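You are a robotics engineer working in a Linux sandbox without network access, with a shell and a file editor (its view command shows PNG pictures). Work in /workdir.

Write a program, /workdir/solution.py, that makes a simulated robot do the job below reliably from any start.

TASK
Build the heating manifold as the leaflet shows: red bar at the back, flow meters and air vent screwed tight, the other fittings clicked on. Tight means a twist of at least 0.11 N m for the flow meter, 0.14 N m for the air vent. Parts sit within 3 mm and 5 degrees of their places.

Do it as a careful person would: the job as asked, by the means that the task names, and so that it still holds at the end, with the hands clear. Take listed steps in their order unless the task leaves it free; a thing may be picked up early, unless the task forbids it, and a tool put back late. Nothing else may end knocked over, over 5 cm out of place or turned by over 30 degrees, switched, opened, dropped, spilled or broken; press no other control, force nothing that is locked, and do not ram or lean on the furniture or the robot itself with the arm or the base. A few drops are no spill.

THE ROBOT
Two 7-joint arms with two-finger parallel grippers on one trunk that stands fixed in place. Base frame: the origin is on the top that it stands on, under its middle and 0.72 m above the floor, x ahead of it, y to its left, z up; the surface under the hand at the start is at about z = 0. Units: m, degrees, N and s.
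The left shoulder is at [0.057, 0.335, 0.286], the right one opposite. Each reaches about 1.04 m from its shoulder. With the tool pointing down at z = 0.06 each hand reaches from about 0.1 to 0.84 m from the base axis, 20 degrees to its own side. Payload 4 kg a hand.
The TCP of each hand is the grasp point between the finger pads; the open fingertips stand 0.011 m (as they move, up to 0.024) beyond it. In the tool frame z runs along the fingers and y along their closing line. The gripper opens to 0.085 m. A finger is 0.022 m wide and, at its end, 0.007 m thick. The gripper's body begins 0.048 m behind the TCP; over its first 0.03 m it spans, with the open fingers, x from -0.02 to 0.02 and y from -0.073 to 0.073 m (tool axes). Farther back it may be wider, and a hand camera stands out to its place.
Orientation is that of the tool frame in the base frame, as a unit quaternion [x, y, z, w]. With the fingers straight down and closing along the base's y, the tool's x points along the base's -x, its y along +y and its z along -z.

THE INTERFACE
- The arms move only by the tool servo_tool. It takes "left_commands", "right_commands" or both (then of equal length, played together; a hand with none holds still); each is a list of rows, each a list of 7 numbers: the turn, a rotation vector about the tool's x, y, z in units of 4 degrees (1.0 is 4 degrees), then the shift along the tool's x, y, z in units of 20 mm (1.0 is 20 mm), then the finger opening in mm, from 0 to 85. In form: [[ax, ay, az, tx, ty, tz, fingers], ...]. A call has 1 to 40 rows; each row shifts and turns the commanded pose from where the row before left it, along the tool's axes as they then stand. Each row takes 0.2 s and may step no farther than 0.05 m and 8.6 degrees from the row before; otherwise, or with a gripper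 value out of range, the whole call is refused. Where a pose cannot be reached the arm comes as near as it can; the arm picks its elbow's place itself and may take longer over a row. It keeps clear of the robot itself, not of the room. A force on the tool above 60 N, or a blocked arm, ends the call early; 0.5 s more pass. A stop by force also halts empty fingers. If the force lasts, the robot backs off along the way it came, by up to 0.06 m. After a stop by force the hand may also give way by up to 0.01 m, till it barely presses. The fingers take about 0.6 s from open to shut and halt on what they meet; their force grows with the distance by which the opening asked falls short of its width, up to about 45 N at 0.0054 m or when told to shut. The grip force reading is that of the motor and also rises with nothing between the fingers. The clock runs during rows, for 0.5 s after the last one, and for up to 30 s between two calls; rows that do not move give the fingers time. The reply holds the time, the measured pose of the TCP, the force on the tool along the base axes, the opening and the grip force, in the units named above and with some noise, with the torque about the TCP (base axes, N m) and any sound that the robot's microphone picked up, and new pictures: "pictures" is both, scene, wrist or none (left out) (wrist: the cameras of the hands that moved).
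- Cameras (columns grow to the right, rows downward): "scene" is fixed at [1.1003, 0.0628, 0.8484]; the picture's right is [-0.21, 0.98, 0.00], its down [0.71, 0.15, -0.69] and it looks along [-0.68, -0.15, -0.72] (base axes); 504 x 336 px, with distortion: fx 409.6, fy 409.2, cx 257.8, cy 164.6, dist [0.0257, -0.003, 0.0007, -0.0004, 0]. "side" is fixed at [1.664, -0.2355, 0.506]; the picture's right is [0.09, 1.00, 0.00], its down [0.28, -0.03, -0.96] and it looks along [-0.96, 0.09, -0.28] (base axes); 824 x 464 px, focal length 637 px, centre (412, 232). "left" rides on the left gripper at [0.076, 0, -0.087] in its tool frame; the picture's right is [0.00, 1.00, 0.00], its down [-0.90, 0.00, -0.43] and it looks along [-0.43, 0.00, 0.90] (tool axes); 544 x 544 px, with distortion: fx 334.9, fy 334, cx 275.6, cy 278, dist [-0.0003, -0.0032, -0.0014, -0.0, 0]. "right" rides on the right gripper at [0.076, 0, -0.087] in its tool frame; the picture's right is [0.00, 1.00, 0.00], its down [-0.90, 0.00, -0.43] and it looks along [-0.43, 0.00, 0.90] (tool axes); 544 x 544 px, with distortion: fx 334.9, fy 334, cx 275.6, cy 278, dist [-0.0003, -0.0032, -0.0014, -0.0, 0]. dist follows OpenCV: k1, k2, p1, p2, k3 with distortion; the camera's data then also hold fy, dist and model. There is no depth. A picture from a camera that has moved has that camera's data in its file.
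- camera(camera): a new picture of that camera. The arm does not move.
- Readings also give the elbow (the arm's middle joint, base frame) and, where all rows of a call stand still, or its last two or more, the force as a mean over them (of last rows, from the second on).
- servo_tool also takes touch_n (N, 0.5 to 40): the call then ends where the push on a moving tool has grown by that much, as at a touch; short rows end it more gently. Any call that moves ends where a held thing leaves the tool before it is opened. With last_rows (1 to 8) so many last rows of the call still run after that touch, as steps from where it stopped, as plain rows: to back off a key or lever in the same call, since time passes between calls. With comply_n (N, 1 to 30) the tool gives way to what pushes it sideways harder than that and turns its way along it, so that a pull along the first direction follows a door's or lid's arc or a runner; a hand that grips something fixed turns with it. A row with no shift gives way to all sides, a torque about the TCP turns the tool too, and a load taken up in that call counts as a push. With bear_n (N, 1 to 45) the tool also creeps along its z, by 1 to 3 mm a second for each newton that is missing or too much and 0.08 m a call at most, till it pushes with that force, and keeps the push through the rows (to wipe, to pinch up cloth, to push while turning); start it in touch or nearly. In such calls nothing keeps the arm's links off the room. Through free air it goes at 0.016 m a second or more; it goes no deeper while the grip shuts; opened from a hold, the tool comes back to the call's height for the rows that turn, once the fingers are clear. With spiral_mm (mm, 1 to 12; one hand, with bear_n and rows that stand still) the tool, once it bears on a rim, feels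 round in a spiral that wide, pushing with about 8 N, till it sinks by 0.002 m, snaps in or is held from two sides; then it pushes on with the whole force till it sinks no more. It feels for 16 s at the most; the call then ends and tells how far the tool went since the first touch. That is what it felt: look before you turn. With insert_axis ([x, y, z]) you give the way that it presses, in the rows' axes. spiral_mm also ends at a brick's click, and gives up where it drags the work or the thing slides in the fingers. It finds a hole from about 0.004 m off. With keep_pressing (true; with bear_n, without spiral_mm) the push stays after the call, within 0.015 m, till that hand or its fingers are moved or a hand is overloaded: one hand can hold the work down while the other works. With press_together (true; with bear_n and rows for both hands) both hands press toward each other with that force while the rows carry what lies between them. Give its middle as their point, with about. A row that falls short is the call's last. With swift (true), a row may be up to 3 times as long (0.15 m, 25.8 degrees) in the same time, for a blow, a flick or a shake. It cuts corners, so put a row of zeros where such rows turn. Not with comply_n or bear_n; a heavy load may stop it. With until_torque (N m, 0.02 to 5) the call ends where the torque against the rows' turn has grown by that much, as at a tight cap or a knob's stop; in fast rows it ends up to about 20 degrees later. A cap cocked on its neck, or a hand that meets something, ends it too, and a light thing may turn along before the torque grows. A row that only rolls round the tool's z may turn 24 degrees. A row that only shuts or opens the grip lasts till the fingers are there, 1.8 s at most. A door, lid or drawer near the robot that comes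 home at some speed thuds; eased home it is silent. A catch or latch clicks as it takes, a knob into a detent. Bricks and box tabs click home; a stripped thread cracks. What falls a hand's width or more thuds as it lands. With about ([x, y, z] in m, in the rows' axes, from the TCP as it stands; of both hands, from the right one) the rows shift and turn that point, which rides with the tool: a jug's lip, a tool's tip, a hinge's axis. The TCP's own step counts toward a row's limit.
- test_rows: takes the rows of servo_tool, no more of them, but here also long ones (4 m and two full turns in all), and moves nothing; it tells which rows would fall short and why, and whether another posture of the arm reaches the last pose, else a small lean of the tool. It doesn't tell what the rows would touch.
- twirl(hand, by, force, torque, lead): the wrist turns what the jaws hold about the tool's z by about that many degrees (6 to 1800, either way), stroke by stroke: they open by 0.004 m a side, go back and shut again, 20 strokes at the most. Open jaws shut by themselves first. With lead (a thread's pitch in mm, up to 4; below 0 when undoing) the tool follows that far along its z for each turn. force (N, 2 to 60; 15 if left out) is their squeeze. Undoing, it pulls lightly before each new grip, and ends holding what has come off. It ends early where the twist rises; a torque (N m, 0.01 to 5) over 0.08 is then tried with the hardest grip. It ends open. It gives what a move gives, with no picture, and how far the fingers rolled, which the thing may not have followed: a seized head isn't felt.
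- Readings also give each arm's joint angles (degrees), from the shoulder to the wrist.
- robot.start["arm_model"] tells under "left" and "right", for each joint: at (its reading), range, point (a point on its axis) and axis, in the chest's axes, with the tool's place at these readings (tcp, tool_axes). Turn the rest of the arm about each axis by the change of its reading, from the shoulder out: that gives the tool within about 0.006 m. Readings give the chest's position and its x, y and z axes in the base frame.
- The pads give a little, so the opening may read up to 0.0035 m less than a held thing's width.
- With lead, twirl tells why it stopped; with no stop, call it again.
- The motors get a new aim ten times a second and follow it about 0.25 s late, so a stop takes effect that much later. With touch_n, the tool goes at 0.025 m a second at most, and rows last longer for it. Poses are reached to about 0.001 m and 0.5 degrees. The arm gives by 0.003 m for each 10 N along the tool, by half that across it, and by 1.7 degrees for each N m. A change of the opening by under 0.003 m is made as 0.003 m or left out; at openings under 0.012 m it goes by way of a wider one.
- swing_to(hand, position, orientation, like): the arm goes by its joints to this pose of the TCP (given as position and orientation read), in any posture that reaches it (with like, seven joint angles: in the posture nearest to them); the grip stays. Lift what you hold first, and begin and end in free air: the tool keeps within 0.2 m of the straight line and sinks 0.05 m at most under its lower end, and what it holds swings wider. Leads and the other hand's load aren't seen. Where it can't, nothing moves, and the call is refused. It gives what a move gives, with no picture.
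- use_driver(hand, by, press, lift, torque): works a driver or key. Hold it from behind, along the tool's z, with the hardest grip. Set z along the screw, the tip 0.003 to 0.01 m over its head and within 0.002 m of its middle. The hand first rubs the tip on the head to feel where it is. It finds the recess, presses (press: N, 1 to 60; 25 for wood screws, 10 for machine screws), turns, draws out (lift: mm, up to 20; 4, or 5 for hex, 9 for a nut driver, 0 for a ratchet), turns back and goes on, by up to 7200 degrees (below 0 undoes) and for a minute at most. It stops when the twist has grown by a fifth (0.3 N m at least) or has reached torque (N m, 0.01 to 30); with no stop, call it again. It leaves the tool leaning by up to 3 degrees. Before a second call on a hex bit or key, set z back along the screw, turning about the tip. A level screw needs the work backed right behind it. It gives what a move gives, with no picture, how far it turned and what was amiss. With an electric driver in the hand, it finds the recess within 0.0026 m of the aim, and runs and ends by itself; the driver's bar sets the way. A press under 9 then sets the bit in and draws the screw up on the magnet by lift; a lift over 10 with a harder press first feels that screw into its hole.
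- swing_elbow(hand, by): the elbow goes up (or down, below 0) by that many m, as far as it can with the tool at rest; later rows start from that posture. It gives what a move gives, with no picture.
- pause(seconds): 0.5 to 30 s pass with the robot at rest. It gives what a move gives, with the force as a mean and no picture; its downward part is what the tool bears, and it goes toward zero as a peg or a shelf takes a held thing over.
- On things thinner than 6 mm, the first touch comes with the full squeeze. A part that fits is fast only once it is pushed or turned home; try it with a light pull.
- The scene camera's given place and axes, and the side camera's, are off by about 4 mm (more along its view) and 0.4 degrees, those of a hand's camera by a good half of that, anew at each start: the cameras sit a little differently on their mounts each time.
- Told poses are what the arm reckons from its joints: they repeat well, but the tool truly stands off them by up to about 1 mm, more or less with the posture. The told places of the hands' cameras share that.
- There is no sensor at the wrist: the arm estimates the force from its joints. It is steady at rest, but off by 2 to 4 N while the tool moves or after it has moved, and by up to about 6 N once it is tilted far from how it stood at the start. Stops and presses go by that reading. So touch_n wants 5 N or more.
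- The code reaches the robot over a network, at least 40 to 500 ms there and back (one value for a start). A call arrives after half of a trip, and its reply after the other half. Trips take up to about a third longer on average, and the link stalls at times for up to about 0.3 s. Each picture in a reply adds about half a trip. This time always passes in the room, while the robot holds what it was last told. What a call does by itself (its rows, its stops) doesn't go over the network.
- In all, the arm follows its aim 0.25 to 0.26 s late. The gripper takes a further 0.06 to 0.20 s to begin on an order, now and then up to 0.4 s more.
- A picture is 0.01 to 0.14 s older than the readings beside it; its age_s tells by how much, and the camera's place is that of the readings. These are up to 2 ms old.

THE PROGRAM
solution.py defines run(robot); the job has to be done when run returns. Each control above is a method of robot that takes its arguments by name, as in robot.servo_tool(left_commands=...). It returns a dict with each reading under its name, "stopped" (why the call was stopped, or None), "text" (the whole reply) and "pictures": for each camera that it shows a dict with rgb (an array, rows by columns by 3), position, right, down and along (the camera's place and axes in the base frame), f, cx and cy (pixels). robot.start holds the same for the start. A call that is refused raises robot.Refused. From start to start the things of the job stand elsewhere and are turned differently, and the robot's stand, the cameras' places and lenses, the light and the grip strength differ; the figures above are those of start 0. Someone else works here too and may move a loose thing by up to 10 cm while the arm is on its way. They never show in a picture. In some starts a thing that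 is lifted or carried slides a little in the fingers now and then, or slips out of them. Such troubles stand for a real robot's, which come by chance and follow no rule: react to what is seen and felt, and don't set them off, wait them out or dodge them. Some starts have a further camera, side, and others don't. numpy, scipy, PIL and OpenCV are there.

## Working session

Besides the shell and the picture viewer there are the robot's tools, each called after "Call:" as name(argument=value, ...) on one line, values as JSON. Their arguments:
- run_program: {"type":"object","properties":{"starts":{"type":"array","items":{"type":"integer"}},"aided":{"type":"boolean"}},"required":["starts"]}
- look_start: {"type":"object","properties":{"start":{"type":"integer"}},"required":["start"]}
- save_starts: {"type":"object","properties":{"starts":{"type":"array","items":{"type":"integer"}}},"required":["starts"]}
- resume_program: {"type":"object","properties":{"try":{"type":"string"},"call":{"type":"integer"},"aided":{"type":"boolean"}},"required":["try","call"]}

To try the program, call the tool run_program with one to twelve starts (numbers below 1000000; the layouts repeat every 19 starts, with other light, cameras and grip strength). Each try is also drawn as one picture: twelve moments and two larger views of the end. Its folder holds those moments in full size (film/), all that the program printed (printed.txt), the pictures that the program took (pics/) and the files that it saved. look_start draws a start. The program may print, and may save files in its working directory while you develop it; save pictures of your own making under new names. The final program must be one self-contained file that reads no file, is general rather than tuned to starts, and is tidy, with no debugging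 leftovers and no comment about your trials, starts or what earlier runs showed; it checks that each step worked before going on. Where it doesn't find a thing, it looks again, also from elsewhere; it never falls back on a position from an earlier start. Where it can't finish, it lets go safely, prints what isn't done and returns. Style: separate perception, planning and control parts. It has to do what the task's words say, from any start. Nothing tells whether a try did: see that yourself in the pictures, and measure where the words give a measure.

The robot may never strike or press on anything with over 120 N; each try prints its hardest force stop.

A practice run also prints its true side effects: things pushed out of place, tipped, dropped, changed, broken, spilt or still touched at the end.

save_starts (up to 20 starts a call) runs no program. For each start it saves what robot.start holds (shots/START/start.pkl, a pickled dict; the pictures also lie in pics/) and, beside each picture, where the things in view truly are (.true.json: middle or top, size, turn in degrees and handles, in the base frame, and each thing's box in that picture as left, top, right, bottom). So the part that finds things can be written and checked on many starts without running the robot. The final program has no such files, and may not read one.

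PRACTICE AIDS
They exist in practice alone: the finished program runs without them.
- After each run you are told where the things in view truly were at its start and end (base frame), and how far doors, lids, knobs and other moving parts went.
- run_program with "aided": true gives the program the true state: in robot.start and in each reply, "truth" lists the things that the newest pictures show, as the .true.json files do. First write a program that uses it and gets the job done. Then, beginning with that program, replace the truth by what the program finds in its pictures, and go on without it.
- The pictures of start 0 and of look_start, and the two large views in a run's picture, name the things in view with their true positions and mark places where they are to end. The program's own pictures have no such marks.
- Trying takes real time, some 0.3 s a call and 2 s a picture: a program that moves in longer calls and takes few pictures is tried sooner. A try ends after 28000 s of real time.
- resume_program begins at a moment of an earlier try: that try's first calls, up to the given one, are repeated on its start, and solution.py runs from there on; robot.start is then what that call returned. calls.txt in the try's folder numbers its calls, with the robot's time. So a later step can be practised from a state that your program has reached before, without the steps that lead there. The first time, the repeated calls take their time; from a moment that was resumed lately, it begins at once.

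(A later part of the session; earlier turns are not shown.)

```bash
cd /workdir && ls && wc -l src/*.py dev/*.py && cat build.sh last.sh && cat src/00_head.py src/10_solids.py src/15_kit.py
```

```text
ba.py
ba4.pkl
build.sh
cad.pkl
cad0.pkl
cadg.pkl
dev
geo.py
last.sh
pics
runs
sheet.py
shots
solution.py
src
start0
t1.py
t2.py
t3.py
t4.py
tab.py
v
   69 src/00_head.py
   62 src/10_solids.py
  127 src/15_kit.py
  151 src/20_perception.py
   92 src/25_detect.py
  147 src/30_planning.py
  142 src/40_control.py
  292 src/50_job.py
   30 dev/cad.py
   78 dev/debug.py
   14 dev/e1.py
   27 dev/e2.py
   22 dev/e3.py
   27 dev/e4.py
    5 dev/e5.py
   23 dev/e6.py
   11 dev/e7.py
   19 dev/e8.py
   90 dev/fitcad.py
  165 dev/lib.py
   20 dev/pv.py
 1613 total
cd /workdir; cat src/*.py > solution.py; [ "$1" = final ] || cat dev/debug.py >> solution.py; python -c "import solution" && wc -l solution.py
d=$(ls -d runs/* | tail -1); echo $d; cat $d/printed.txt | cut -c1-${1:-330}
"""Builds the underfloor heating manifold from its kit with two arms.

Lengths are in mm and angles in degrees. A pose is a 4 x 4 matrix, in the base frame unless
its name says otherwise. The file has five parts: the kit's dimensions, perception, planning,
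control, and the job that ties them together.
"""
from dataclasses import dataclass
from functools import lru_cache
from itertools import product

import cv2
import numpy as np
from scipy.ndimage import maximum_filter1d
from scipy.optimize import linear_sum_assignment
from scipy.spatial import ConvexHull
from scipy.spatial.transform import Rotation


def shift(x=0.0, y=0.0, z=0.0):
    pose = np.eye(4)
    pose[:3, 3] = x, y, z
    return pose


def turn(x=0.0, y=0.0, z=0.0):
    pose = np.eye(4)
    pose[:3, :3] = cv2.Rodrigues(np.radians([x, y, z]).astype(float))[0]
    return pose


def pose_of(position, axes):
    pose = shift(*position)
    pose[:3, :3] = Rotation.from_matrix(axes).as_matrix()
    return pose


def apply(pose, points):
    return np.asarray(points, float) @ pose[:3, :3].T + pose[:3, 3]


def inverse(pose):
    return np.linalg.inv(pose)


def unit(vectors):
    return vectors / (np.linalg.norm(vectors, axis=-1, keepdims=True) + 1e-12)


def wrap(angle):
    return (angle + 180) % 360 - 180


def bearing(vector):
    return np.degrees(np.arctan2(vector[1], vector[0]))


def angle_between(a, b):
    return np.degrees(np.arccos(np.clip(unit(a) @ unit(b), -1, 1)))


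def distance(a, b):
    return np.linalg.norm(a[:3, 3] - b[:3, 3])


def rotation_between(a, b):
    """The turn that takes pose a to pose b, as a rotation vector in a's axes."""
    return Rotation.from_matrix(a[:3, :3].T @ b[:3, :3]).as_rotvec(degrees=True)


# ======================================================================================
# The kit: every part is a few convex solids, with its origin under the middle of its foot
# ======================================================================================

# What sets a colour apart from a grey background, as weights on red, green and blue.
TONES = {"red": (1, -1, 0), "blue": (-1, 0, 1), "brass": (0, 1, -1), "white": (0.5, 0.5, 0.5),
         "black": (-0.5, -0.5, -0.5), "silver": (0.25, 0.25, 0.25), "slate": (-0.25, -0.25, -0.25), "grey": (0, 0, 0)}


class Solid:
    """A convex body of one colour, with points along its edges to compare with pictures."""

    def __init__(self, colour, corners, traced=True):
        self.tone = np.array(TONES[colour], float)
        self.corners = np.array(corners, float)
        hull = ConvexHull(self.corners)
        self.planes = np.unique(hull.equations.round(4), axis=0)
        self.centre = self.corners.mean(0)
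        self.radius = np.linalg.norm(self.corners - self.centre, axis=1).max()
        self.edges = self._edge_points(hull) if traced else np.zeros((0, 5, 3))

    def _edge_points(self, hull, spacing=2.0):
        """Rows of: point, direction of its edge, the normals of its two faces, tone."""
        rows = []
        for face, corner in product(range(len(hull.simplices)), range(3)):
            other = hull.neighbors[face, corner]
            one, two = hull.equations[[face, other], :3]
            if face < other and one @ two < 0.9999:
                a, b = self.corners[np.delete(hull.simplices[face], corner)]
                count = int(np.clip(np.linalg.norm(b - a) / spacing, 1, 60))
                rows += [(a + (b - a) * (i + 0.5) / count, unit(b - a), one, two, self.tone)
                         for i in range(count)]
        return np.array(rows)


def lathe(colour, *profile, x=0.0, y=0.0, traced=True):
    """A round solid about an upright axis; the profile lists (radius, height)."""
    angles = np.arange(28) * 2 * np.pi / 28
    return Solid(colour, [(x + r * np.cos(a), y + r * np.sin(a), z) for r, z in profile for a in angles], traced)


def disc(colour, radius, z, x=0.0, y=0.0):
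    return lathe(colour, (radius, z - 0.05), (radius, z + 0.05), x=x, y=y)


def box(colour, xs, ys, zs, traced=True):
    return Solid(colour, list(product(xs, ys, zs)), traced)


def around(middle, half):
    return middle - half, middle + half


class Shape:
    def __init__(self, *solids):
        self.solids = solids
        self.edges = np.concatenate([solid.edges for solid in solids])
        self.corners = np.concatenate([solid.corners for solid in solids])
        self.centre = (self.corners.min(0) + self.corners.max(0)) / 2
        self.height = self.corners[:, 2].max()


@dataclass(eq=False)
class Kind:
    name: str
    shape: Shape
    marks: list                # one or two patches to spot it by: (colour, radius, place)
    period: int = 0            # it looks the same after this turn about z; 0 if it is round
    raised: float = 0.0        # the height of its origin over the board, as it comes in the kit
    hold: tuple = (0, 0, 0)    # the middle of where the pads hold it
    tip_height: float = 0.0    # how low the fingertips go on it
    width: float = 0.0         # its width between the pads
    fastening: str = "rest"    # rest, click or screw
    entry: float = 0.0         # how far it sinks from the rim of its seat till it is home
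    torque: float = 0.0        # N m to tighten it with


def plate_shape():
    solids = [box("slate", (-181, 155), (-70, 70), (0, 6.3), traced=False)]
    solids += [box(colour, (-179.5, -123.5), around(y, 10), (6.3, 6.4)) for colour, y in (("red", 42), ("blue", -42))]
    for x, y in product((-111, 111), (-42, 42)):
        solids.append(box("black", around(x, 9.6), around(y, 23.8), (6.3, 29.2)))
        solids += [box("black", around(x, 9.6), around(y + side, 3.4), (29.2, 42.7)) for side in (-20.4, 20.4)]
    return Shape(*solids)


def socket(x, outer, inner):
    return [lathe("brass", (outer, 32), (outer, 46.8), x=x), disc("black", inner, 46.85, x=x)]


def bar_kind(name, colour, fittings):
    shape = Shape(box("grey", (-165, 160), (-16, 16), (0, 32), traced=False),
                  box("grey", (-226, -165), (-15, 15), (1, 31), traced=False),
                  box("grey", (-85, 85), (-10, 10), (-14, 0), traced=False),
                  lathe("grey", (8, 30), (8, 43.6), x=SPINDLE_X, traced=False),
                  box("brass", around(SPINDLE_X, 3.35), (-2, 2), (43.6, 53.6)),
                  *[box(colour, around(x, 2.5), (-18.4, 18.4), (-3.5, 35.5)) for x in (-125.2, 125.2)],
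                  *socket(THERMOMETER_X, 8.65, 4.7), *fittings)
    return Kind(name, shape, [(colour, 8, (x, 0, 33)) for x in (-125.2, 125.2)], period=360, raised=18,
                hold=(-25, 0, 16), tip_height=7, width=32, entry=14)


def handle_kind(colour):
    wing = (18.5, 19.4), (12.6, 19.4), (8.2, 15.8), (8.2, 2), (18.7, 4.7)
    shape = Shape(lathe(colour, (9, 0), (9, 13.1), (6.1, 16.1)),
                  *[Solid(colour, [(side * x, y, z) for x, z in wing for y in (-3.6, 3.6)]) for side in (1, -1)])
    return Kind(f"{colour} valve handle", shape, [(colour, 10, (0, 0, 10))], period=180,
                hold=(0, 0, 8), tip_height=3.5, width=16, fastening="click", entry=10)


BOARD_TOP = 18.0
BOARD_X, BOARD_Y = (-470, 390), (-245, 90)     # the kit's board, in the frame of the plate
CIRCUITS_X, VENT_X, THERMOMETER_X, SPINDLE_X = (-75, -25, 25, 75), 145.2, -150.2, -191.5
THREAD_PITCH, THREAD_TRAVEL = 1.5, 4.6

PLATE = Kind("plate", plate_shape(), [("red", 14, (-151.5, 42, 6)), ("blue", 14, (-151.5, -42, 6))], period=360)
FLOW_BAR = bar_kind("flow bar", "red", [s for x in (*CIRCUITS_X, VENT_X) for s in socket(x, 12.25, 8.2)])
RETURN_BAR = bar_kind("return bar", "blue",
                      [lathe("brass", (11.45, 32), (11.45, 43.4), (10.2, 46.2), x=x) for x in CIRCUITS_X]
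                      + [lathe("brass", (11, 32), (11, 44), x=VENT_X, traced=False)])
CLAMP = Kind("bar clamp",
             Shape(box("black", (-8.4, 8.4), (-23.7, 23.7), (18.2, 26.3)),
                   *[box("black", (-8.4, 8.4), around(y, 3.4), (0, 18.2)) for y in (-20.3, 20.3)],
                   *[disc("white", 3.3, 26.35, y=y) for y in (-19, 19)]),
             [("white", 3.3, (0, y, 26.3)) for y in (-19, 19)], period=180,
             hold=(0, 0, 14), tip_height=5, width=48, fastening="click", entry=15)
METER = Kind("flow meter",
             Shape(lathe("brass", (7.5, 0), (7.5, 12.5), traced=False),
                   lathe("red", (13.6, 12.5), (13.6, 26), (11.3, 27.8)),
                   lathe("white", (7.6, 27.8), (7.6, 62), (5.9, 64.2))),
             [("red", 14, (0, 0, 20))], raised=2,
             hold=(0, 0, 48), tip_height=35, width=15, fastening="screw", entry=11.7, torque=0.2)
VENT = Kind("air vent",
            Shape(lathe("brass", (7.5, 0), (7.5, 14), traced=False), lathe("brass", (14, 14), (14, 47.5)),
                  lathe("brass", (15.4, 47.5), (15.4, 51.8), (6, 54)), lathe("black", (4.4, 54), (4.4, 62))),
            [("brass", 16, (0, 0, 36))], raised=2,
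            hold=(0, 0, 38), tip_height=27, width=30, fastening="screw", entry=11.7, torque=0.25)
ACTUATOR = Kind("valve actuator",
                Shape(lathe("grey", (17, 0), (17, 7.8), traced=False),
                      lathe("white", (20.1, 7.8), (20.1, 44), (18.1, 48.1)), lathe("blue", (10, 48.1), (10, 51))),
                [("blue", 10, (0, 0, 51))], hold=(0, 0, 32), tip_height=19, width=40, fastening="click", entry=12)
THERMOMETER = Kind("dial thermometer",
                   Shape(lathe("grey", (4, 0), (4, 12), traced=False),
                         lathe("grey", (19.5, 12), (19.5, 23.5), traced=False),
                         disc("silver", 19.6, 23.6), disc("white", 18.05, 25.9)),
                   [("white", 19, (0, 0, 26))], raised=2,
                   hold=(0, 0, 19), tip_height=12, width=40, fastening="click", entry=11.5)
RED_HANDLE, BLUE_HANDLE = handle_kind("red"), handle_kind("blue")


@dataclass(eq=False)
class Seat:
    kind: Kind
    host: Kind
    place: tuple               # where the part's origin ends, in the frame of its host

    def __str__(self):
        return f"{self.kind.name} at x = {self.place[0]:.0f} mm on the {self.host.name}"


# The leaflet's steps, in its order.
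SEATS = [Seat(FLOW_BAR, PLATE, (0, 42, 28)), Seat(RETURN_BAR, PLATE, (0, -42, 28)),
         *[Seat(CLAMP, bar, (x, 0, 17)) for x in (111, -111) for bar in (FLOW_BAR, RETURN_BAR)],
         *[Seat(METER, FLOW_BAR, (x, 0, 35.2)) for x in CIRCUITS_X],
         Seat(VENT, FLOW_BAR, (VENT_X, 0, 35.2)),
         *[Seat(ACTUATOR, RETURN_BAR, (x, 0, 34)) for x in CIRCUITS_X],
         *[Seat(THERMOMETER, bar, (THERMOMETER_X, 0, 35.4)) for bar in (FLOW_BAR, RETURN_BAR)],
         Seat(RED_HANDLE, FLOW_BAR, (SPINDLE_X, 0, 44)), Seat(BLUE_HANDLE, RETURN_BAR, (SPINDLE_X, 0, 44))]


def fingertip_reach(gap):
    """How far the fingertips stand beyond the TCP at this opening."""
    return np.sqrt(57.15 ** 2 - (gap / 2 - 5.4) ** 2) - 32.85


@lru_cache(maxsize=None)
def hand_shape(gap):
    """The gripper with its camera, in the tool frame."""
    half, tip = gap / 2, fingertip_reach(gap)
    finger = (half, tip), (half + 7.5, tip), (half + 15, tip - 22), (half + 15, tip - 40), (half, tip - 40)
    linkage = (half, tip - 36), (half + 32, tip - 33), (73, -60), (8, -60)
    solids = [box("black", (-20, 20), (-40, 40), (-78, -52)), box("black", (-40, 40), (-42, 42), (-130, -78)),
              box("black", (55, 100), (-24, 24), (-125, -70))]
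    for side in (1, -1):
        solids += [Solid("black", [(x, side * y, z) for x in (-across, across) for y, z in profile])
                   for profile, across in ((finger, 11.5), (linkage, 20))]
    return Shape(*solids)
```

```bash
cd /workdir && cat src/20_perception.py src/25_detect.py
```

```text
# ======================================================================================
# Perception: fit the outlines of the solids to the edges in the pictures
# ======================================================================================

class View:
    """A picture freed of lens distortion, with the place of its camera."""

    def __init__(self, picture, mount=np.eye(4), blockers=()):
        self.focal = np.array([picture["f"], picture.get("fy", picture["f"])])
        self.centre = np.array([picture["cx"], picture["cy"]])
        matrix = np.vstack([np.c_[np.diag(self.focal), self.centre], [0, 0, 1]])
        lens = np.array(picture.get("dist", np.zeros(5)), float)
        self.rgb = cv2.undistort(np.asarray(picture["rgb"], np.float32), matrix, lens)
        self.size = np.array(self.rgb.shape[1::-1])
        self.log = cv2.GaussianBlur(np.log(np.maximum(self.rgb, 0) + 20), (0, 0), 1.2)
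        self.slope = np.concatenate(np.gradient(self.log, axis=(1, 0)), axis=2)
        axes = np.array([picture["right"], picture["down"], picture["along"]]).T
        self.told = pose_of(1000 * np.array(picture["position"]), axes)
        self.pose = self.told @ mount
        self.blockers = list(blockers)

    def project(self, points):
        """The pixels of these points, and which of them lie within the picture."""
        local = apply(inverse(self.pose), points)
        pixels = local[..., :2] / np.maximum(local[..., 2:], 1.0) * self.focal + self.centre
        return pixels, (local[..., 2] > 20) & ((pixels > 5) & (pixels < self.size - 6)).all(-1)

    @staticmethod
    def sample(image, pixels):
        return cv2.remap(image, pixels.astype(np.float32), None, cv2.INTER_LINEAR, borderMode=cv2.BORDER_REPLICATE)


def cast(eye, points, bodies):
    """For the rays from the eye through the points: how far before its point each first meets
    one of the bodies (pairs of shape and pose), and the tone that it meets there."""
    lengths = np.linalg.norm(points - eye, axis=1)
    first, tones = np.full(len(points), np.inf), np.zeros((len(points), 3))
    for shape, pose in bodies:
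        start = apply(inverse(pose), eye)
        rays = (points - eye) / lengths[:, None] @ pose[:3, :3]
        for solid in shape.solids:
            to_centre = solid.centre - start
            near = np.flatnonzero(to_centre @ to_centre - (rays @ to_centre) ** 2 < solid.radius ** 2)
            if not len(near):
                continue
            rate = rays[near] @ solid.planes[:, :3].T + 1e-12
            crossing = -(solid.planes[:, :3] @ start + solid.planes[:, 3]) / rate
            enter = np.where(rate < 0, crossing, -np.inf).max(1)
            leave = np.where(rate > 0, crossing, np.inf).min(1)
            hit = (0 < enter) & (enter < leave) & (enter < first[near])
            first[near[hit]], tones[near[hit]] = enter[hit], solid.tone
    return lengths - first, tones


def outline(shape, pose, view, others=()):
    """The visible colour boundaries of a shape: their points, their outward normals in the
    picture, and the change of colour from outside to inside."""
    eye = view.pose[:3, 3]
    points, along, one, two, tones = shape.edges.transpose(1, 0, 2)
    sight = apply(inverse(pose), eye) - points
    keep = ((one * sight).sum(1) * (two * sight).sum(1) < 0) & view.project(apply(pose, points))[1]
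    outward = unit(np.cross(along[keep], sight[keep]))
    outward *= np.sign((outward * (one + two)[keep]).sum(1))[:, None]
    points, outward = apply(pose, points[keep]), outward @ pose[:3, :3].T
    hidden_by, behind = cast(eye, points + 0.4 * outward, [(shape, pose), *others, *view.blockers])
    contrast = tones[keep] - behind
    seen = (hidden_by < 1.5) & contrast.any(1)
    return points[seen], unit(outward[seen] @ view.pose[:3, :2]), unit(contrast[seen])


def sweep(shape, pose, view, offsets, others=()):
    """Tries the shape at all these offsets; gives the best pose and its score (1 at most)."""
    points, normals, contrast = outline(shape, pose, view, others)
    if len(points) < 12:
        return pose, 0.0
    some = np.linspace(0, len(points) - 1, min(len(points), 120)).astype(int)
    pixels, inside = view.project(points[some] + offsets[:, None])
    column, row = np.moveaxis(np.where(inside[..., None], pixels + 0.5, 0).astype(int), -1, 0)
    wanted = -(normals[some, :, None] * contrast[some, None, :]).reshape(-1, 6)
    strength = np.einsum("onk,nk->on", view.slope[row, column], wanted)
    scores = (np.tanh(strength / 0.12) * inside).mean(1)
    return shift(*offsets[scores.argmax()]) @ pose, scores.max()


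def grid(reach, step, first=(1, 0, 0), second=(0, 1, 0)):
    steps = np.arange(-reach, reach + 1e-6, step)
    return np.array(list(product(steps, steps))) @ np.array([first, second], float)


def measure_edges(view, points, normals, contrast, reach):
    """How many pixels along its normal the strongest fitting edge lies from each point of an
    outline (NaN where there is none), and how clear that edge is, from 0 to 1."""
    steps = np.arange(-reach - 1, reach + 1.01, 0.25)
    colours = view.sample(view.rgb, view.project(points)[0][:, None] + steps[:, None] * normals[:, None])
    profile = np.einsum("nsk,nk->ns", colours, contrast) / (colours.mean((1, 2))[:, None] + 20)
    fall = cv2.GaussianBlur(-4 * np.gradient(profile, axis=1), (13, 1), 2.5)
    best = fall[:, 4:-4].argmax(1) + 4
    before, peak, after = (fall[np.arange(len(best)), best + k] for k in (-1, 0, 1))
    offsets = steps[best] + 0.125 * (before - after) / np.minimum(before - 2 * peak + after, -1e-9)
    return np.where((peak > 0.05) & (peak >= before) & (peak >= after), offsets, np.nan), np.tanh(peak / 0.12)


@dataclass
class Fit:
    pose: np.ndarray
    support: float      # the share of the visible outline that lies on clear edges in the pictures
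    mount: np.ndarray   # the correction of the camera's place, where that was fitted too


def align(shape, pose, views, spread, others=(), axes=None, mount_spread=None, reaches=(4, 3, 2, 2)):
    """Moves the shape till its outlines lie on the edges in the views. The spread tells how far
    it is likely to be off, along and about the given axes (the base's if left out)."""
    frame = shift(*apply(pose, shape.centre))
    if axes is not None:
        frame[:3, :3] = axes[:3, :3]
    prior = np.r_[spread, mount_spread or np.zeros(6)] + 1e-6
    state, start = np.zeros(12), inverse(frame) @ pose
    mount, support = np.eye(4), 0.0
    for reach in reaches:
        slopes, edges = [], []
        for view in views:
            points, normals, contrast = outline(shape, pose, view, others)
            if not len(points):
                continue
            eye, camera_axes = view.pose[:3, 3], view.pose[:3, :3]
            local = (points - eye) @ camera_axes
            across = normals * view.focal / local[:, 2:]
            pull = np.c_[across, -(across * local[:, :2]).sum(1) / local[:, 2]] @ camera_axes.T
            slopes.append(np.c_[pull @ frame[:3, :3],
                                np.radians(np.cross(points - frame[:3, 3], pull)) @ frame[:3, :3],
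                                -pull @ camera_axes, -np.radians(np.cross(points - eye, pull)) @ camera_axes])
            edges.append(measure_edges(view, points, normals, contrast, reach))
        if not slopes:
            return Fit(pose, 0.0, mount)
        slopes, (offsets, clearness) = np.concatenate(slopes), np.concatenate(edges, axis=1)
        found = np.isfinite(offsets)
        step = np.zeros(12)
        for tolerance in np.geomspace(reach, 0.6, 5):
            weighted = slopes[found].T / (1 + ((offsets - slopes @ step)[found] / tolerance) ** 2)
            step = np.linalg.solve(weighted @ slopes[found] + np.diag(prior ** -2),
                                   weighted @ offsets[found] - state / prior ** 2)
        support = clearness[np.abs(offsets - slopes @ step) < 1.2].sum() / (len(offsets) + 15)
        state += step
        pose = frame @ shift(*state[:3]) @ turn(*state[3:6]) @ start
        if mount_spread:
            mount = shift(*state[6:9]) @ turn(*state[9:])
            for view in views:
                view.pose = view.told @ mount
    return Fit(pose, support, mount)


SURE = 0.4   # the support from which a fit is believed


@dataclass
class Area:
    """A level rectangle, given in a frame."""
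    frame: np.ndarray
    xs: tuple
    ys: tuple


def spots(view, area, colour, radius, height, count):
    """The places in the area that look most like a patch of this colour at this height."""
    step = max(1.0, radius / 5)
    x, y = np.meshgrid(np.arange(*area.xs, step), np.arange(*area.ys, step))
    points = apply(area.frame, np.stack([x, y, np.zeros_like(x)], -1))
    points[..., 2] = height
    pixels, inside = view.project(points)
    tone = view.sample(view.log @ np.float32(TONES[colour]), pixels)
    inner, outer = (cv2.GaussianBlur(tone, (0, 0), share * radius / step) for share in (0.5, 1.3))
    strength = (inner - outer) * inside
    peaks = (strength == cv2.dilate(strength, np.ones((5, 5), np.uint8))) & (strength > 0.03)
    return points[peaks][np.argsort(-strength[peaks])[:count]]


def guesses(kind, view, area, level):
    """Poses of a part standing on this level that would explain the patches of colour in view."""
    found = [spots(view, area, colour, radius, level + place[2], 24) for colour, radius, place in kind.marks]
    places = np.array([place for _, _, place in kind.marks], float)
    if len(places) == 1:
        yaws = range(0, kind.period, 15) or [bearing(area.frame[:, 0])]
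        return [shift(*spot) @ turn(z=yaw) @ shift(*-places[0]) for spot in found[0][:12] for yaw in yaws]
    span = places[1] - places[0]
    return [shift(*(a + b) / 2) @ turn(z=bearing(b - a) - bearing(span)) @ shift(*-places.mean(0))
            for a, b in product(*found) if abs(np.linalg.norm(b - a) / np.linalg.norm(span) - 1) < 0.12]


def distinct(kind, scored, least):
    """Of poses with their scores: the good ones, best first, without near repeats."""
    kept, middle = [], shift(*kind.shape.centre)
    for pose, score in sorted(scored, key=lambda item: -item[1]):
        if score >= least and all(distance(pose @ middle, other @ middle) > 14 for other, _ in kept):
            kept.append((pose, score))
    return kept


def standing_spread(kind):
    return [5, 5, 0.3, 0, 0, 8 if kind.period else 0]


def detect(kind, views, area, level, others=()):
    """The poses of all parts of a kind that stand on this level in the area, the surest first."""
    scored = []
    for view in views:
        swept = [sweep(kind.shape, pose, view, grid(7.5, 1.5), others) for pose in guesses(kind, view, area, level)]
        for pose, _ in distinct(kind, swept, 0.25):
            fit = align(kind.shape, pose, [view], standing_spread(kind), others, reaches=(5, 4, 3))
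            scored.append((fit.pose, fit.support))
    fits = [align(kind.shape, pose, views, standing_spread(kind), others, reaches=(3, 2, 2))
            for pose, _ in distinct(kind, scored, 0.25)]
    return [pose for pose, _ in distinct(kind, [(fit.pose, fit.support) for fit in fits], SURE)]


def locate(kind, pose, views, others=(), reach=12):
    """The pose of a part that is expected near this one, or None if it is not there."""
    pose, _ = sweep(kind.shape, pose, views[0], grid(reach, 1.0), others)
    fit = align(kind.shape, pose, views, standing_spread(kind), others)
    return fit.pose if fit.support >= SURE else None


def locate_held(kind, pose, view, tool, others=()):
    """The pose of a part that may have slid or swung between the pads, or None if it is not seen."""
    hinge = shift(*apply(pose, kind.hold)) @ pose_of((0, 0, 0), tool[:3, :3])
    slides = grid(12, 1.0, tool[:3, 0], tool[:3, 2])
    swept = [sweep(kind.shape, hinge @ turn(y=swing) @ inverse(hinge) @ pose, view, slides, others)
             for swing in (0, -6, 6, -12, 12, -20, 20)]
    starts = [pose, max(swept, key=lambda item: item[1])[0]]
    fits = [align(kind.shape, start, [view], [4, 0.5, 4, 0.5, 6, 1], others, axes=tool) for start in starts]
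    fit = max(fits, key=lambda fit: fit.support + 0.05 * (fit is fits[0]))
    return fit.pose if fit.support >= SURE else None


def calibrate(kind, pose, views):
    """How a hand's camera really sits on its mount, from views of one thing at several turns
    and heights of the hand. Gives that correction, or None, and the pose of the thing."""
    spread, mount_spread = [10, 10, 0.05, 0, 0, 2], [3, 3, 3, 0.4, 0.4, 0.4]
    seen = [sweep(kind.shape, pose, view, grid(24, 1.5))[0] for view in views]
    pose = shift(*np.mean([each[:3, 3] for each in seen], 0) - pose[:3, 3]) @ pose
    fit = align(kind.shape, pose, views, spread, mount_spread=mount_spread, reaches=(14, 10, 7, 5, 3, 2, 2))
    return (fit.mount if fit.support >= SURE else None), fit.pose
```

```bash
cd /workdir && cat src/30_planning.py src/40_control.py
```

```text
# ======================================================================================
# Planning: which arm takes which part, with what grasp, and along which way
# ======================================================================================

DOWN = turn(y=180)          # the tool pointing straight down, closing along y
HIGH = 385.0                # a height of the TCP that clears the leaflet
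ROLL_LIMIT = 160.0          # how far the last joint may be planned to turn
FINGER_ROOM = 18.0          # how much wider than a part the fingers open


@dataclass(eq=False)
class Part:
    kind: Kind
    pose: np.ndarray
    seat: Seat = None       # set once it is fitted

    @property
    def body(self):
        return self.kind.shape, self.pose


class Reach:
    """What one arm can reach, from the lengths of its links."""

    def __init__(self, start, side):
        model = start["arm_model"][side]
        points = np.array([*model["point"], model["tcp"]]) @ np.array(start["chest axes"]) + start["chest position"]
        self.shoulder, elbow, wrist, tcp = 1000 * points[[1, 3, 5, 7]]
        self.longest = np.linalg.norm(elbow - self.shoulder) + np.linalg.norm(wrist - elbow)
        self.hand_length = np.linalg.norm(tcp - wrist)

    def to_wrist(self, tool):
        return tool[:3, 3] - self.hand_length * tool[:3, 2] - self.shoulder

    def margin(self, tool):
        """How far the wrist stays from being stretched out or folded in."""
        wrist = self.to_wrist(tool)
        return min(self.longest - np.linalg.norm(wrist), np.linalg.norm(wrist[:2]) - 270)

    def strain(self, tool):
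        return max(0.0, 70 - self.margin(tool)) ** 2 / 100

    def nearest(self, tool):
        """This pose, moved level toward or away from the shoulder till it is in easy reach."""
        outward = unit(self.to_wrist(tool) * (1, 1, 0))
        moves = (shift(*outward * step) @ tool for step in sorted(range(-500, 500, 10), key=abs))
        return next((pose for pose in moves if self.margin(pose) > 25), tool)

    def twist(self, tool):
        """An angle that the last joint follows while the tool points more or less down."""
        return bearing(self.to_wrist(tool)) - bearing(tool[:, 1])


class Terrain:
    """A map of heights over the board. The room beyond the board counts as taken up to the
    leaflet's top, and everything is widened by a margin."""
    CELL, CORNER, SIZE = 2.0, np.array([-700.0, -460.0]), (330, 660)

    def __init__(self, frame, parts, floor, margin):
        self.into = inverse(frame)
        self.heights = np.full(self.SIZE, HIGH - 60, np.float32)
        free = np.array([(BOARD_X[0] - 170, BOARD_Y[0] - 170), (BOARD_X[1] + 170, BOARD_Y[1] + 75)])
        cv2.rectangle(self.heights, *self.cells(free).tolist(), floor, -1)
        solids = [apply(self.into @ part.pose, solid.corners) for part in parts for solid in part.kind.shape.solids]
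        for corners in sorted(solids, key=lambda corners: corners[:, 2].max()):
            cv2.fillConvexPoly(self.heights, cv2.convexHull(self.cells(corners)), max(floor, corners[:, 2].max()))
        width = 2 * int(margin / self.CELL) + 1
        self.heights = cv2.dilate(self.heights, cv2.getStructuringElement(cv2.MORPH_ELLIPSE, (width, width)))

    def cells(self, points):
        return np.round((points[:, :2] - self.CORNER) / self.CELL).astype(np.int32)

    def room(self, tool, points):
        """How far these points of the tool frame stay above everything."""
        points = apply(self.into @ tool, points)
        column, row = np.clip(self.cells(points), 0, np.array(self.SIZE[::-1]) - 1).T
        return (points[:, 2] - self.heights[row, column]).min()


def hand_points(opening):
    return hand_shape(round(opening)).edges[::2, 0]


def route(start, goal, spin, points, terrain):
    """Poses that lead from the start to a place above the goal, turning by the spin about the
    vertical, with the given points of the hand and its load clear of the terrain."""
    lean = rotation_between(start, turn(z=-spin) @ goal)
    count = int(max(np.linalg.norm((goal - start)[:2, 3]) / 20, abs(spin) / 7, np.linalg.norm(lean) / 4)) + 1
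    poses = []
    for share in np.linspace(0, 1, count + 1):
        pose = turn(z=share * spin) @ start @ turn(*share * lean)
        pose[:3, 3] = (start + share * (goal - start))[:3, 3]
        poses.append(pose)
    needed = np.array([pose[2, 3] + max(0.0, 12 - terrain.room(pose, points)) for pose in poses])
    heights = np.minimum(np.maximum.accumulate(needed), np.maximum.accumulate(needed[::-1])[::-1])
    for pose, height in zip(poses, maximum_filter1d(heights, 3)):
        pose[2, 3] = height
    return poses


def grasps(kind):
    """The ways to hold a part: the pose of the tool in the part's frame, and its lean."""
    for yaw, lean in product(range(0, 360, 180 if kind.period else 45), (0, 12, -12, 20, -20, 28, -28, 36, -36)):
        tilt = np.radians(abs(lean))
        depth = (kind.hold[2] - kind.tip_height - 10 * np.sin(tilt)) / np.cos(tilt) - fingertip_reach(kind.width)
        yield shift(*kind.hold) @ turn(z=yaw) @ DOWN @ turn(y=lean) @ shift(z=depth), lean


@dataclass
class Plan:
    arm: "Arm"
    part: Part
    grasp: np.ndarray       # the tool in the part's frame
    place: np.ndarray       # the part in its host's frame, as it is to end
    cost: float


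def rank_parts(parts, targets, arms):
    """The parts in the order in which they suit the first target, with the others still to fill."""
    def strain(part, target):
        return min(sum(arm.reach.strain(shift(*pose[:3, 3]) @ shift(z=90) @ DOWN) for pose in (part.pose, target))
                   for arm in arms) + distance(part.pose, target) / 200
    costs = np.array([[strain(part, target) for part in parts] for target in targets[:len(parts)]])
    best = linear_sum_assignment(costs)[1][0]
    return [parts[i] for i in sorted(range(len(parts)), key=lambda i: (i != best, costs[0, i]))]


def plans(part, seat, host_pose, arms, terrain):
    """The ways to bring a part to its seat, the easiest first."""
    kind, options = part.kind, []
    for arm, (grasp, lean), yaw in product(arms, grasps(kind), range(0, 360, kind.period or 45)):
        place = shift(*seat.place) @ turn(z=yaw)
        ends = part.pose @ grasp, host_pose @ place @ grasp
        rolls = [arm.roll_at(end) for end in ends]
        above = [shift(z=70) @ end for end in ends]
        if max(map(abs, rolls)) > ROLL_LIMIT or min(map(arm.reach.margin, above)) < 8:
            continue
        askew = abs(np.sin(np.radians(bearing((place @ grasp)[:, 1]) - 90)))
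        cost = (sum(map(arm.reach.strain, above)) + 4 * abs(lean) + 40 * askew + 30 * (yaw != 0)
                + sum(abs(roll) for roll in rolls) / 20 + 12 * arm.parked)
        options.append(Plan(arm, part, grasp, place, cost))
    points = hand_points(kind.width + FINGER_ROOM)
    for plan in sorted(options, key=lambda plan: plan.cost):
        if all(terrain.room(pose @ plan.grasp, points) > 0 for pose in (part.pose, host_pose @ plan.place)):
            yield plan


# ======================================================================================
# Control: moving one arm, and what it feels, hears and sees
# ======================================================================================

class Mishap(Exception):
    """A step did not work as planned."""


class Arm:
    STIFFNESS = 3.3         # N for each mm that the aim lies beyond the tool
    MAX_ROWS = 40

    def __init__(self, robot, side):
        self.robot, self.side = robot, side
        self.reach = Reach(robot.start, side)
        self.mount = None   # the correction of its camera's place, once that is measured
        self.parked = False
        self._read(robot.start)
        self.aim, self.opening = self.pose, min(self.gap, 85.0)

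    def _read(self, reply):
        self.reply = reply
        self.pose = pose_of(1000 * np.array(reply[f"{self.side}_position"]),
                            Rotation.from_quat(reply[f"{self.side}_orientation"]).as_matrix())
        self.gap = 1000 * reply[f"{self.side}_finger_gap"]
        self.load = reply[f"{self.side}_contact_force"][2]
        self.roll = reply[f"{self.side}_joint angles"][6]

    def heard(self, sound):
        return any(sound in line for line in self.reply["text"].splitlines() if "heard" in line)

    def roll_at(self, tool):
        """About where the last joint would stand with the tool there."""
        return wrap(self.roll + self.reach.twist(tool) - self.reach.twist(self.pose))

    def spin(self, start, goal):
        """The turn about the vertical from start to goal that keeps the last joint within its range."""
        swing = wrap(bearing(self.reach.to_wrist(goal)) - bearing(self.reach.to_wrist(start)))
        return swing - (self.roll_at(goal) - self.roll_at(start))

    def _rows(self, poses, step, turn_step=8.0):
        rows, aim = [], self.aim
        for pose in poses:
            rotation = rotation_between(aim, pose)
            count = int(max(distance(aim, pose) / step, np.linalg.norm(rotation) / turn_step)) + 1
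            for k in range(count):
                axes = (aim @ turn(*rotation * k / count))[:3, :3]
                rows.append([*rotation / count / 4, *(pose - aim)[:3, 3] @ axes / count / 20, self.opening])
            aim = pose
        return np.array(rows).tolist()

    def _servo(self, rows, **options):
        self._read(self.robot.servo_tool(**{f"{self.side}_commands": rows}, **options))
        return self.reply["stopped"]

    def _still(self, count):
        return [[0.0] * 6 + [float(self.opening)]] * count

    def can_follow(self, poses):
        rows = self._rows(poses, 1000.0, 90.0)
        return "every row is in reach" in self.robot.test_rows(**{f"{self.side}_commands": rows})["text"]

    def follow(self, poses, step=35.0):
        """Moves through these poses in free air."""
        rows = self._rows(poses, step) + self._still(1)
        for first in range(0, len(rows), self.MAX_ROWS):
            if self._servo(rows[first:first + self.MAX_ROWS]):
                self.aim = self.pose
                raise Mishap(f"the {self.side} arm was stopped: {self.reply['stopped']}")
        self.aim = poses[-1]
        if self._is_off(1.5, 0.7):
            self.aim = self.pose
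            self._servo(self._rows(poses[-1:], 15.0)[:self.MAX_ROWS - 1] + self._still(1))
            self.aim = poses[-1]
        if self._is_off(4.0, 2.0):
            self.aim = self.pose
            raise Mishap(f"the {self.side} arm fell short of its aim")

    def _is_off(self, length, angle):
        return distance(self.pose, self.aim) > length or np.linalg.norm(rotation_between(self.pose, self.aim)) > angle

    def lower(self, depth, step=5.0, touch=7.0):
        """Goes straight down by this much at most; tells whether it touched something."""
        goal = shift(z=-depth) @ self.aim
        rows = self._rows([goal], max(step, depth / 36))
        stopped = self._servo(rows + self._still(1), touch_n=touch)
        self.aim = shift(z=self.pose[2, 3] - goal[2, 3]) @ goal if stopped else goal
        return bool(stopped)

    def nudge(self, x=0.0, y=0.0, z=0.0, step=1.0):
        """Shifts the aim slowly, whatever the tool may be pressing on."""
        goal = shift(x, y, z) @ self.aim
        stopped = self._servo(self._rows([goal], step) + self._still(2))
        self.aim = self.pose if stopped else goal

    def press(self, force, lowest):
        """Pushes down harder and harder till something snaps in; tells whether it did. Gives up
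        at this force, or where the tool has sunk to the lowest height."""
        snapped = self.heard("snap")
        while not snapped and self.load < force - 1.5 and self.pose[2, 3] > lowest:
            self.nudge(z=-min(8.0, force - self.load) / self.STIFFNESS)
            snapped = self.heard("snap")
            if self.reply["stopped"] or self.pose[2, 3] - self.aim[2, 3] > 25:
                break
        self.ease()
        return snapped

    def ease(self, force=2.0):
        """Takes the push off, down to about this force."""
        if self.load > force + 2:
            self.nudge(z=(self.load - force) / self.STIFFNESS, step=3.0)

    def feel_in(self, force):
        """Feels round in a spiral for the hole under the held part, and pushes it in."""
        down = (-self.aim[2, :3]).tolist()
        self._servo(self._still(2), bear_n=force, spiral_mm=4, insert_axis=down)
        snapped = self.heard("snap")
        self.aim = self.pose
        self.ease()
        self.aim = self.pose
        return snapped

    def set_fingers(self, opening):
        self.opening = float(opening)
        self._servo(self._still(1))

    def twirl(self, by, torque):
        """Screws in what is between the fingers; gives how far they rolled and whether it is tight."""
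        reply = self.robot.twirl(hand=self.side, by=by, force=45, torque=torque, lead=THREAD_PITCH)
        self._read(reply)
        self.aim, self.opening = self.pose, min(self.gap, 85.0)
        return reply.get("fingers rolled", 0.0), "torque asked for" in reply["text"]

    def raise_elbow(self):
        self._read(self.robot.swing_elbow(hand=self.side, by=0.3))

    def look(self):
        self._servo(self._still(1), pictures="wrist")
        mount = np.eye(4) if self.mount is None else self.mount
        return View(self.reply["pictures"][self.side], mount, [(hand_shape(round(self.gap)), self.pose)])
```

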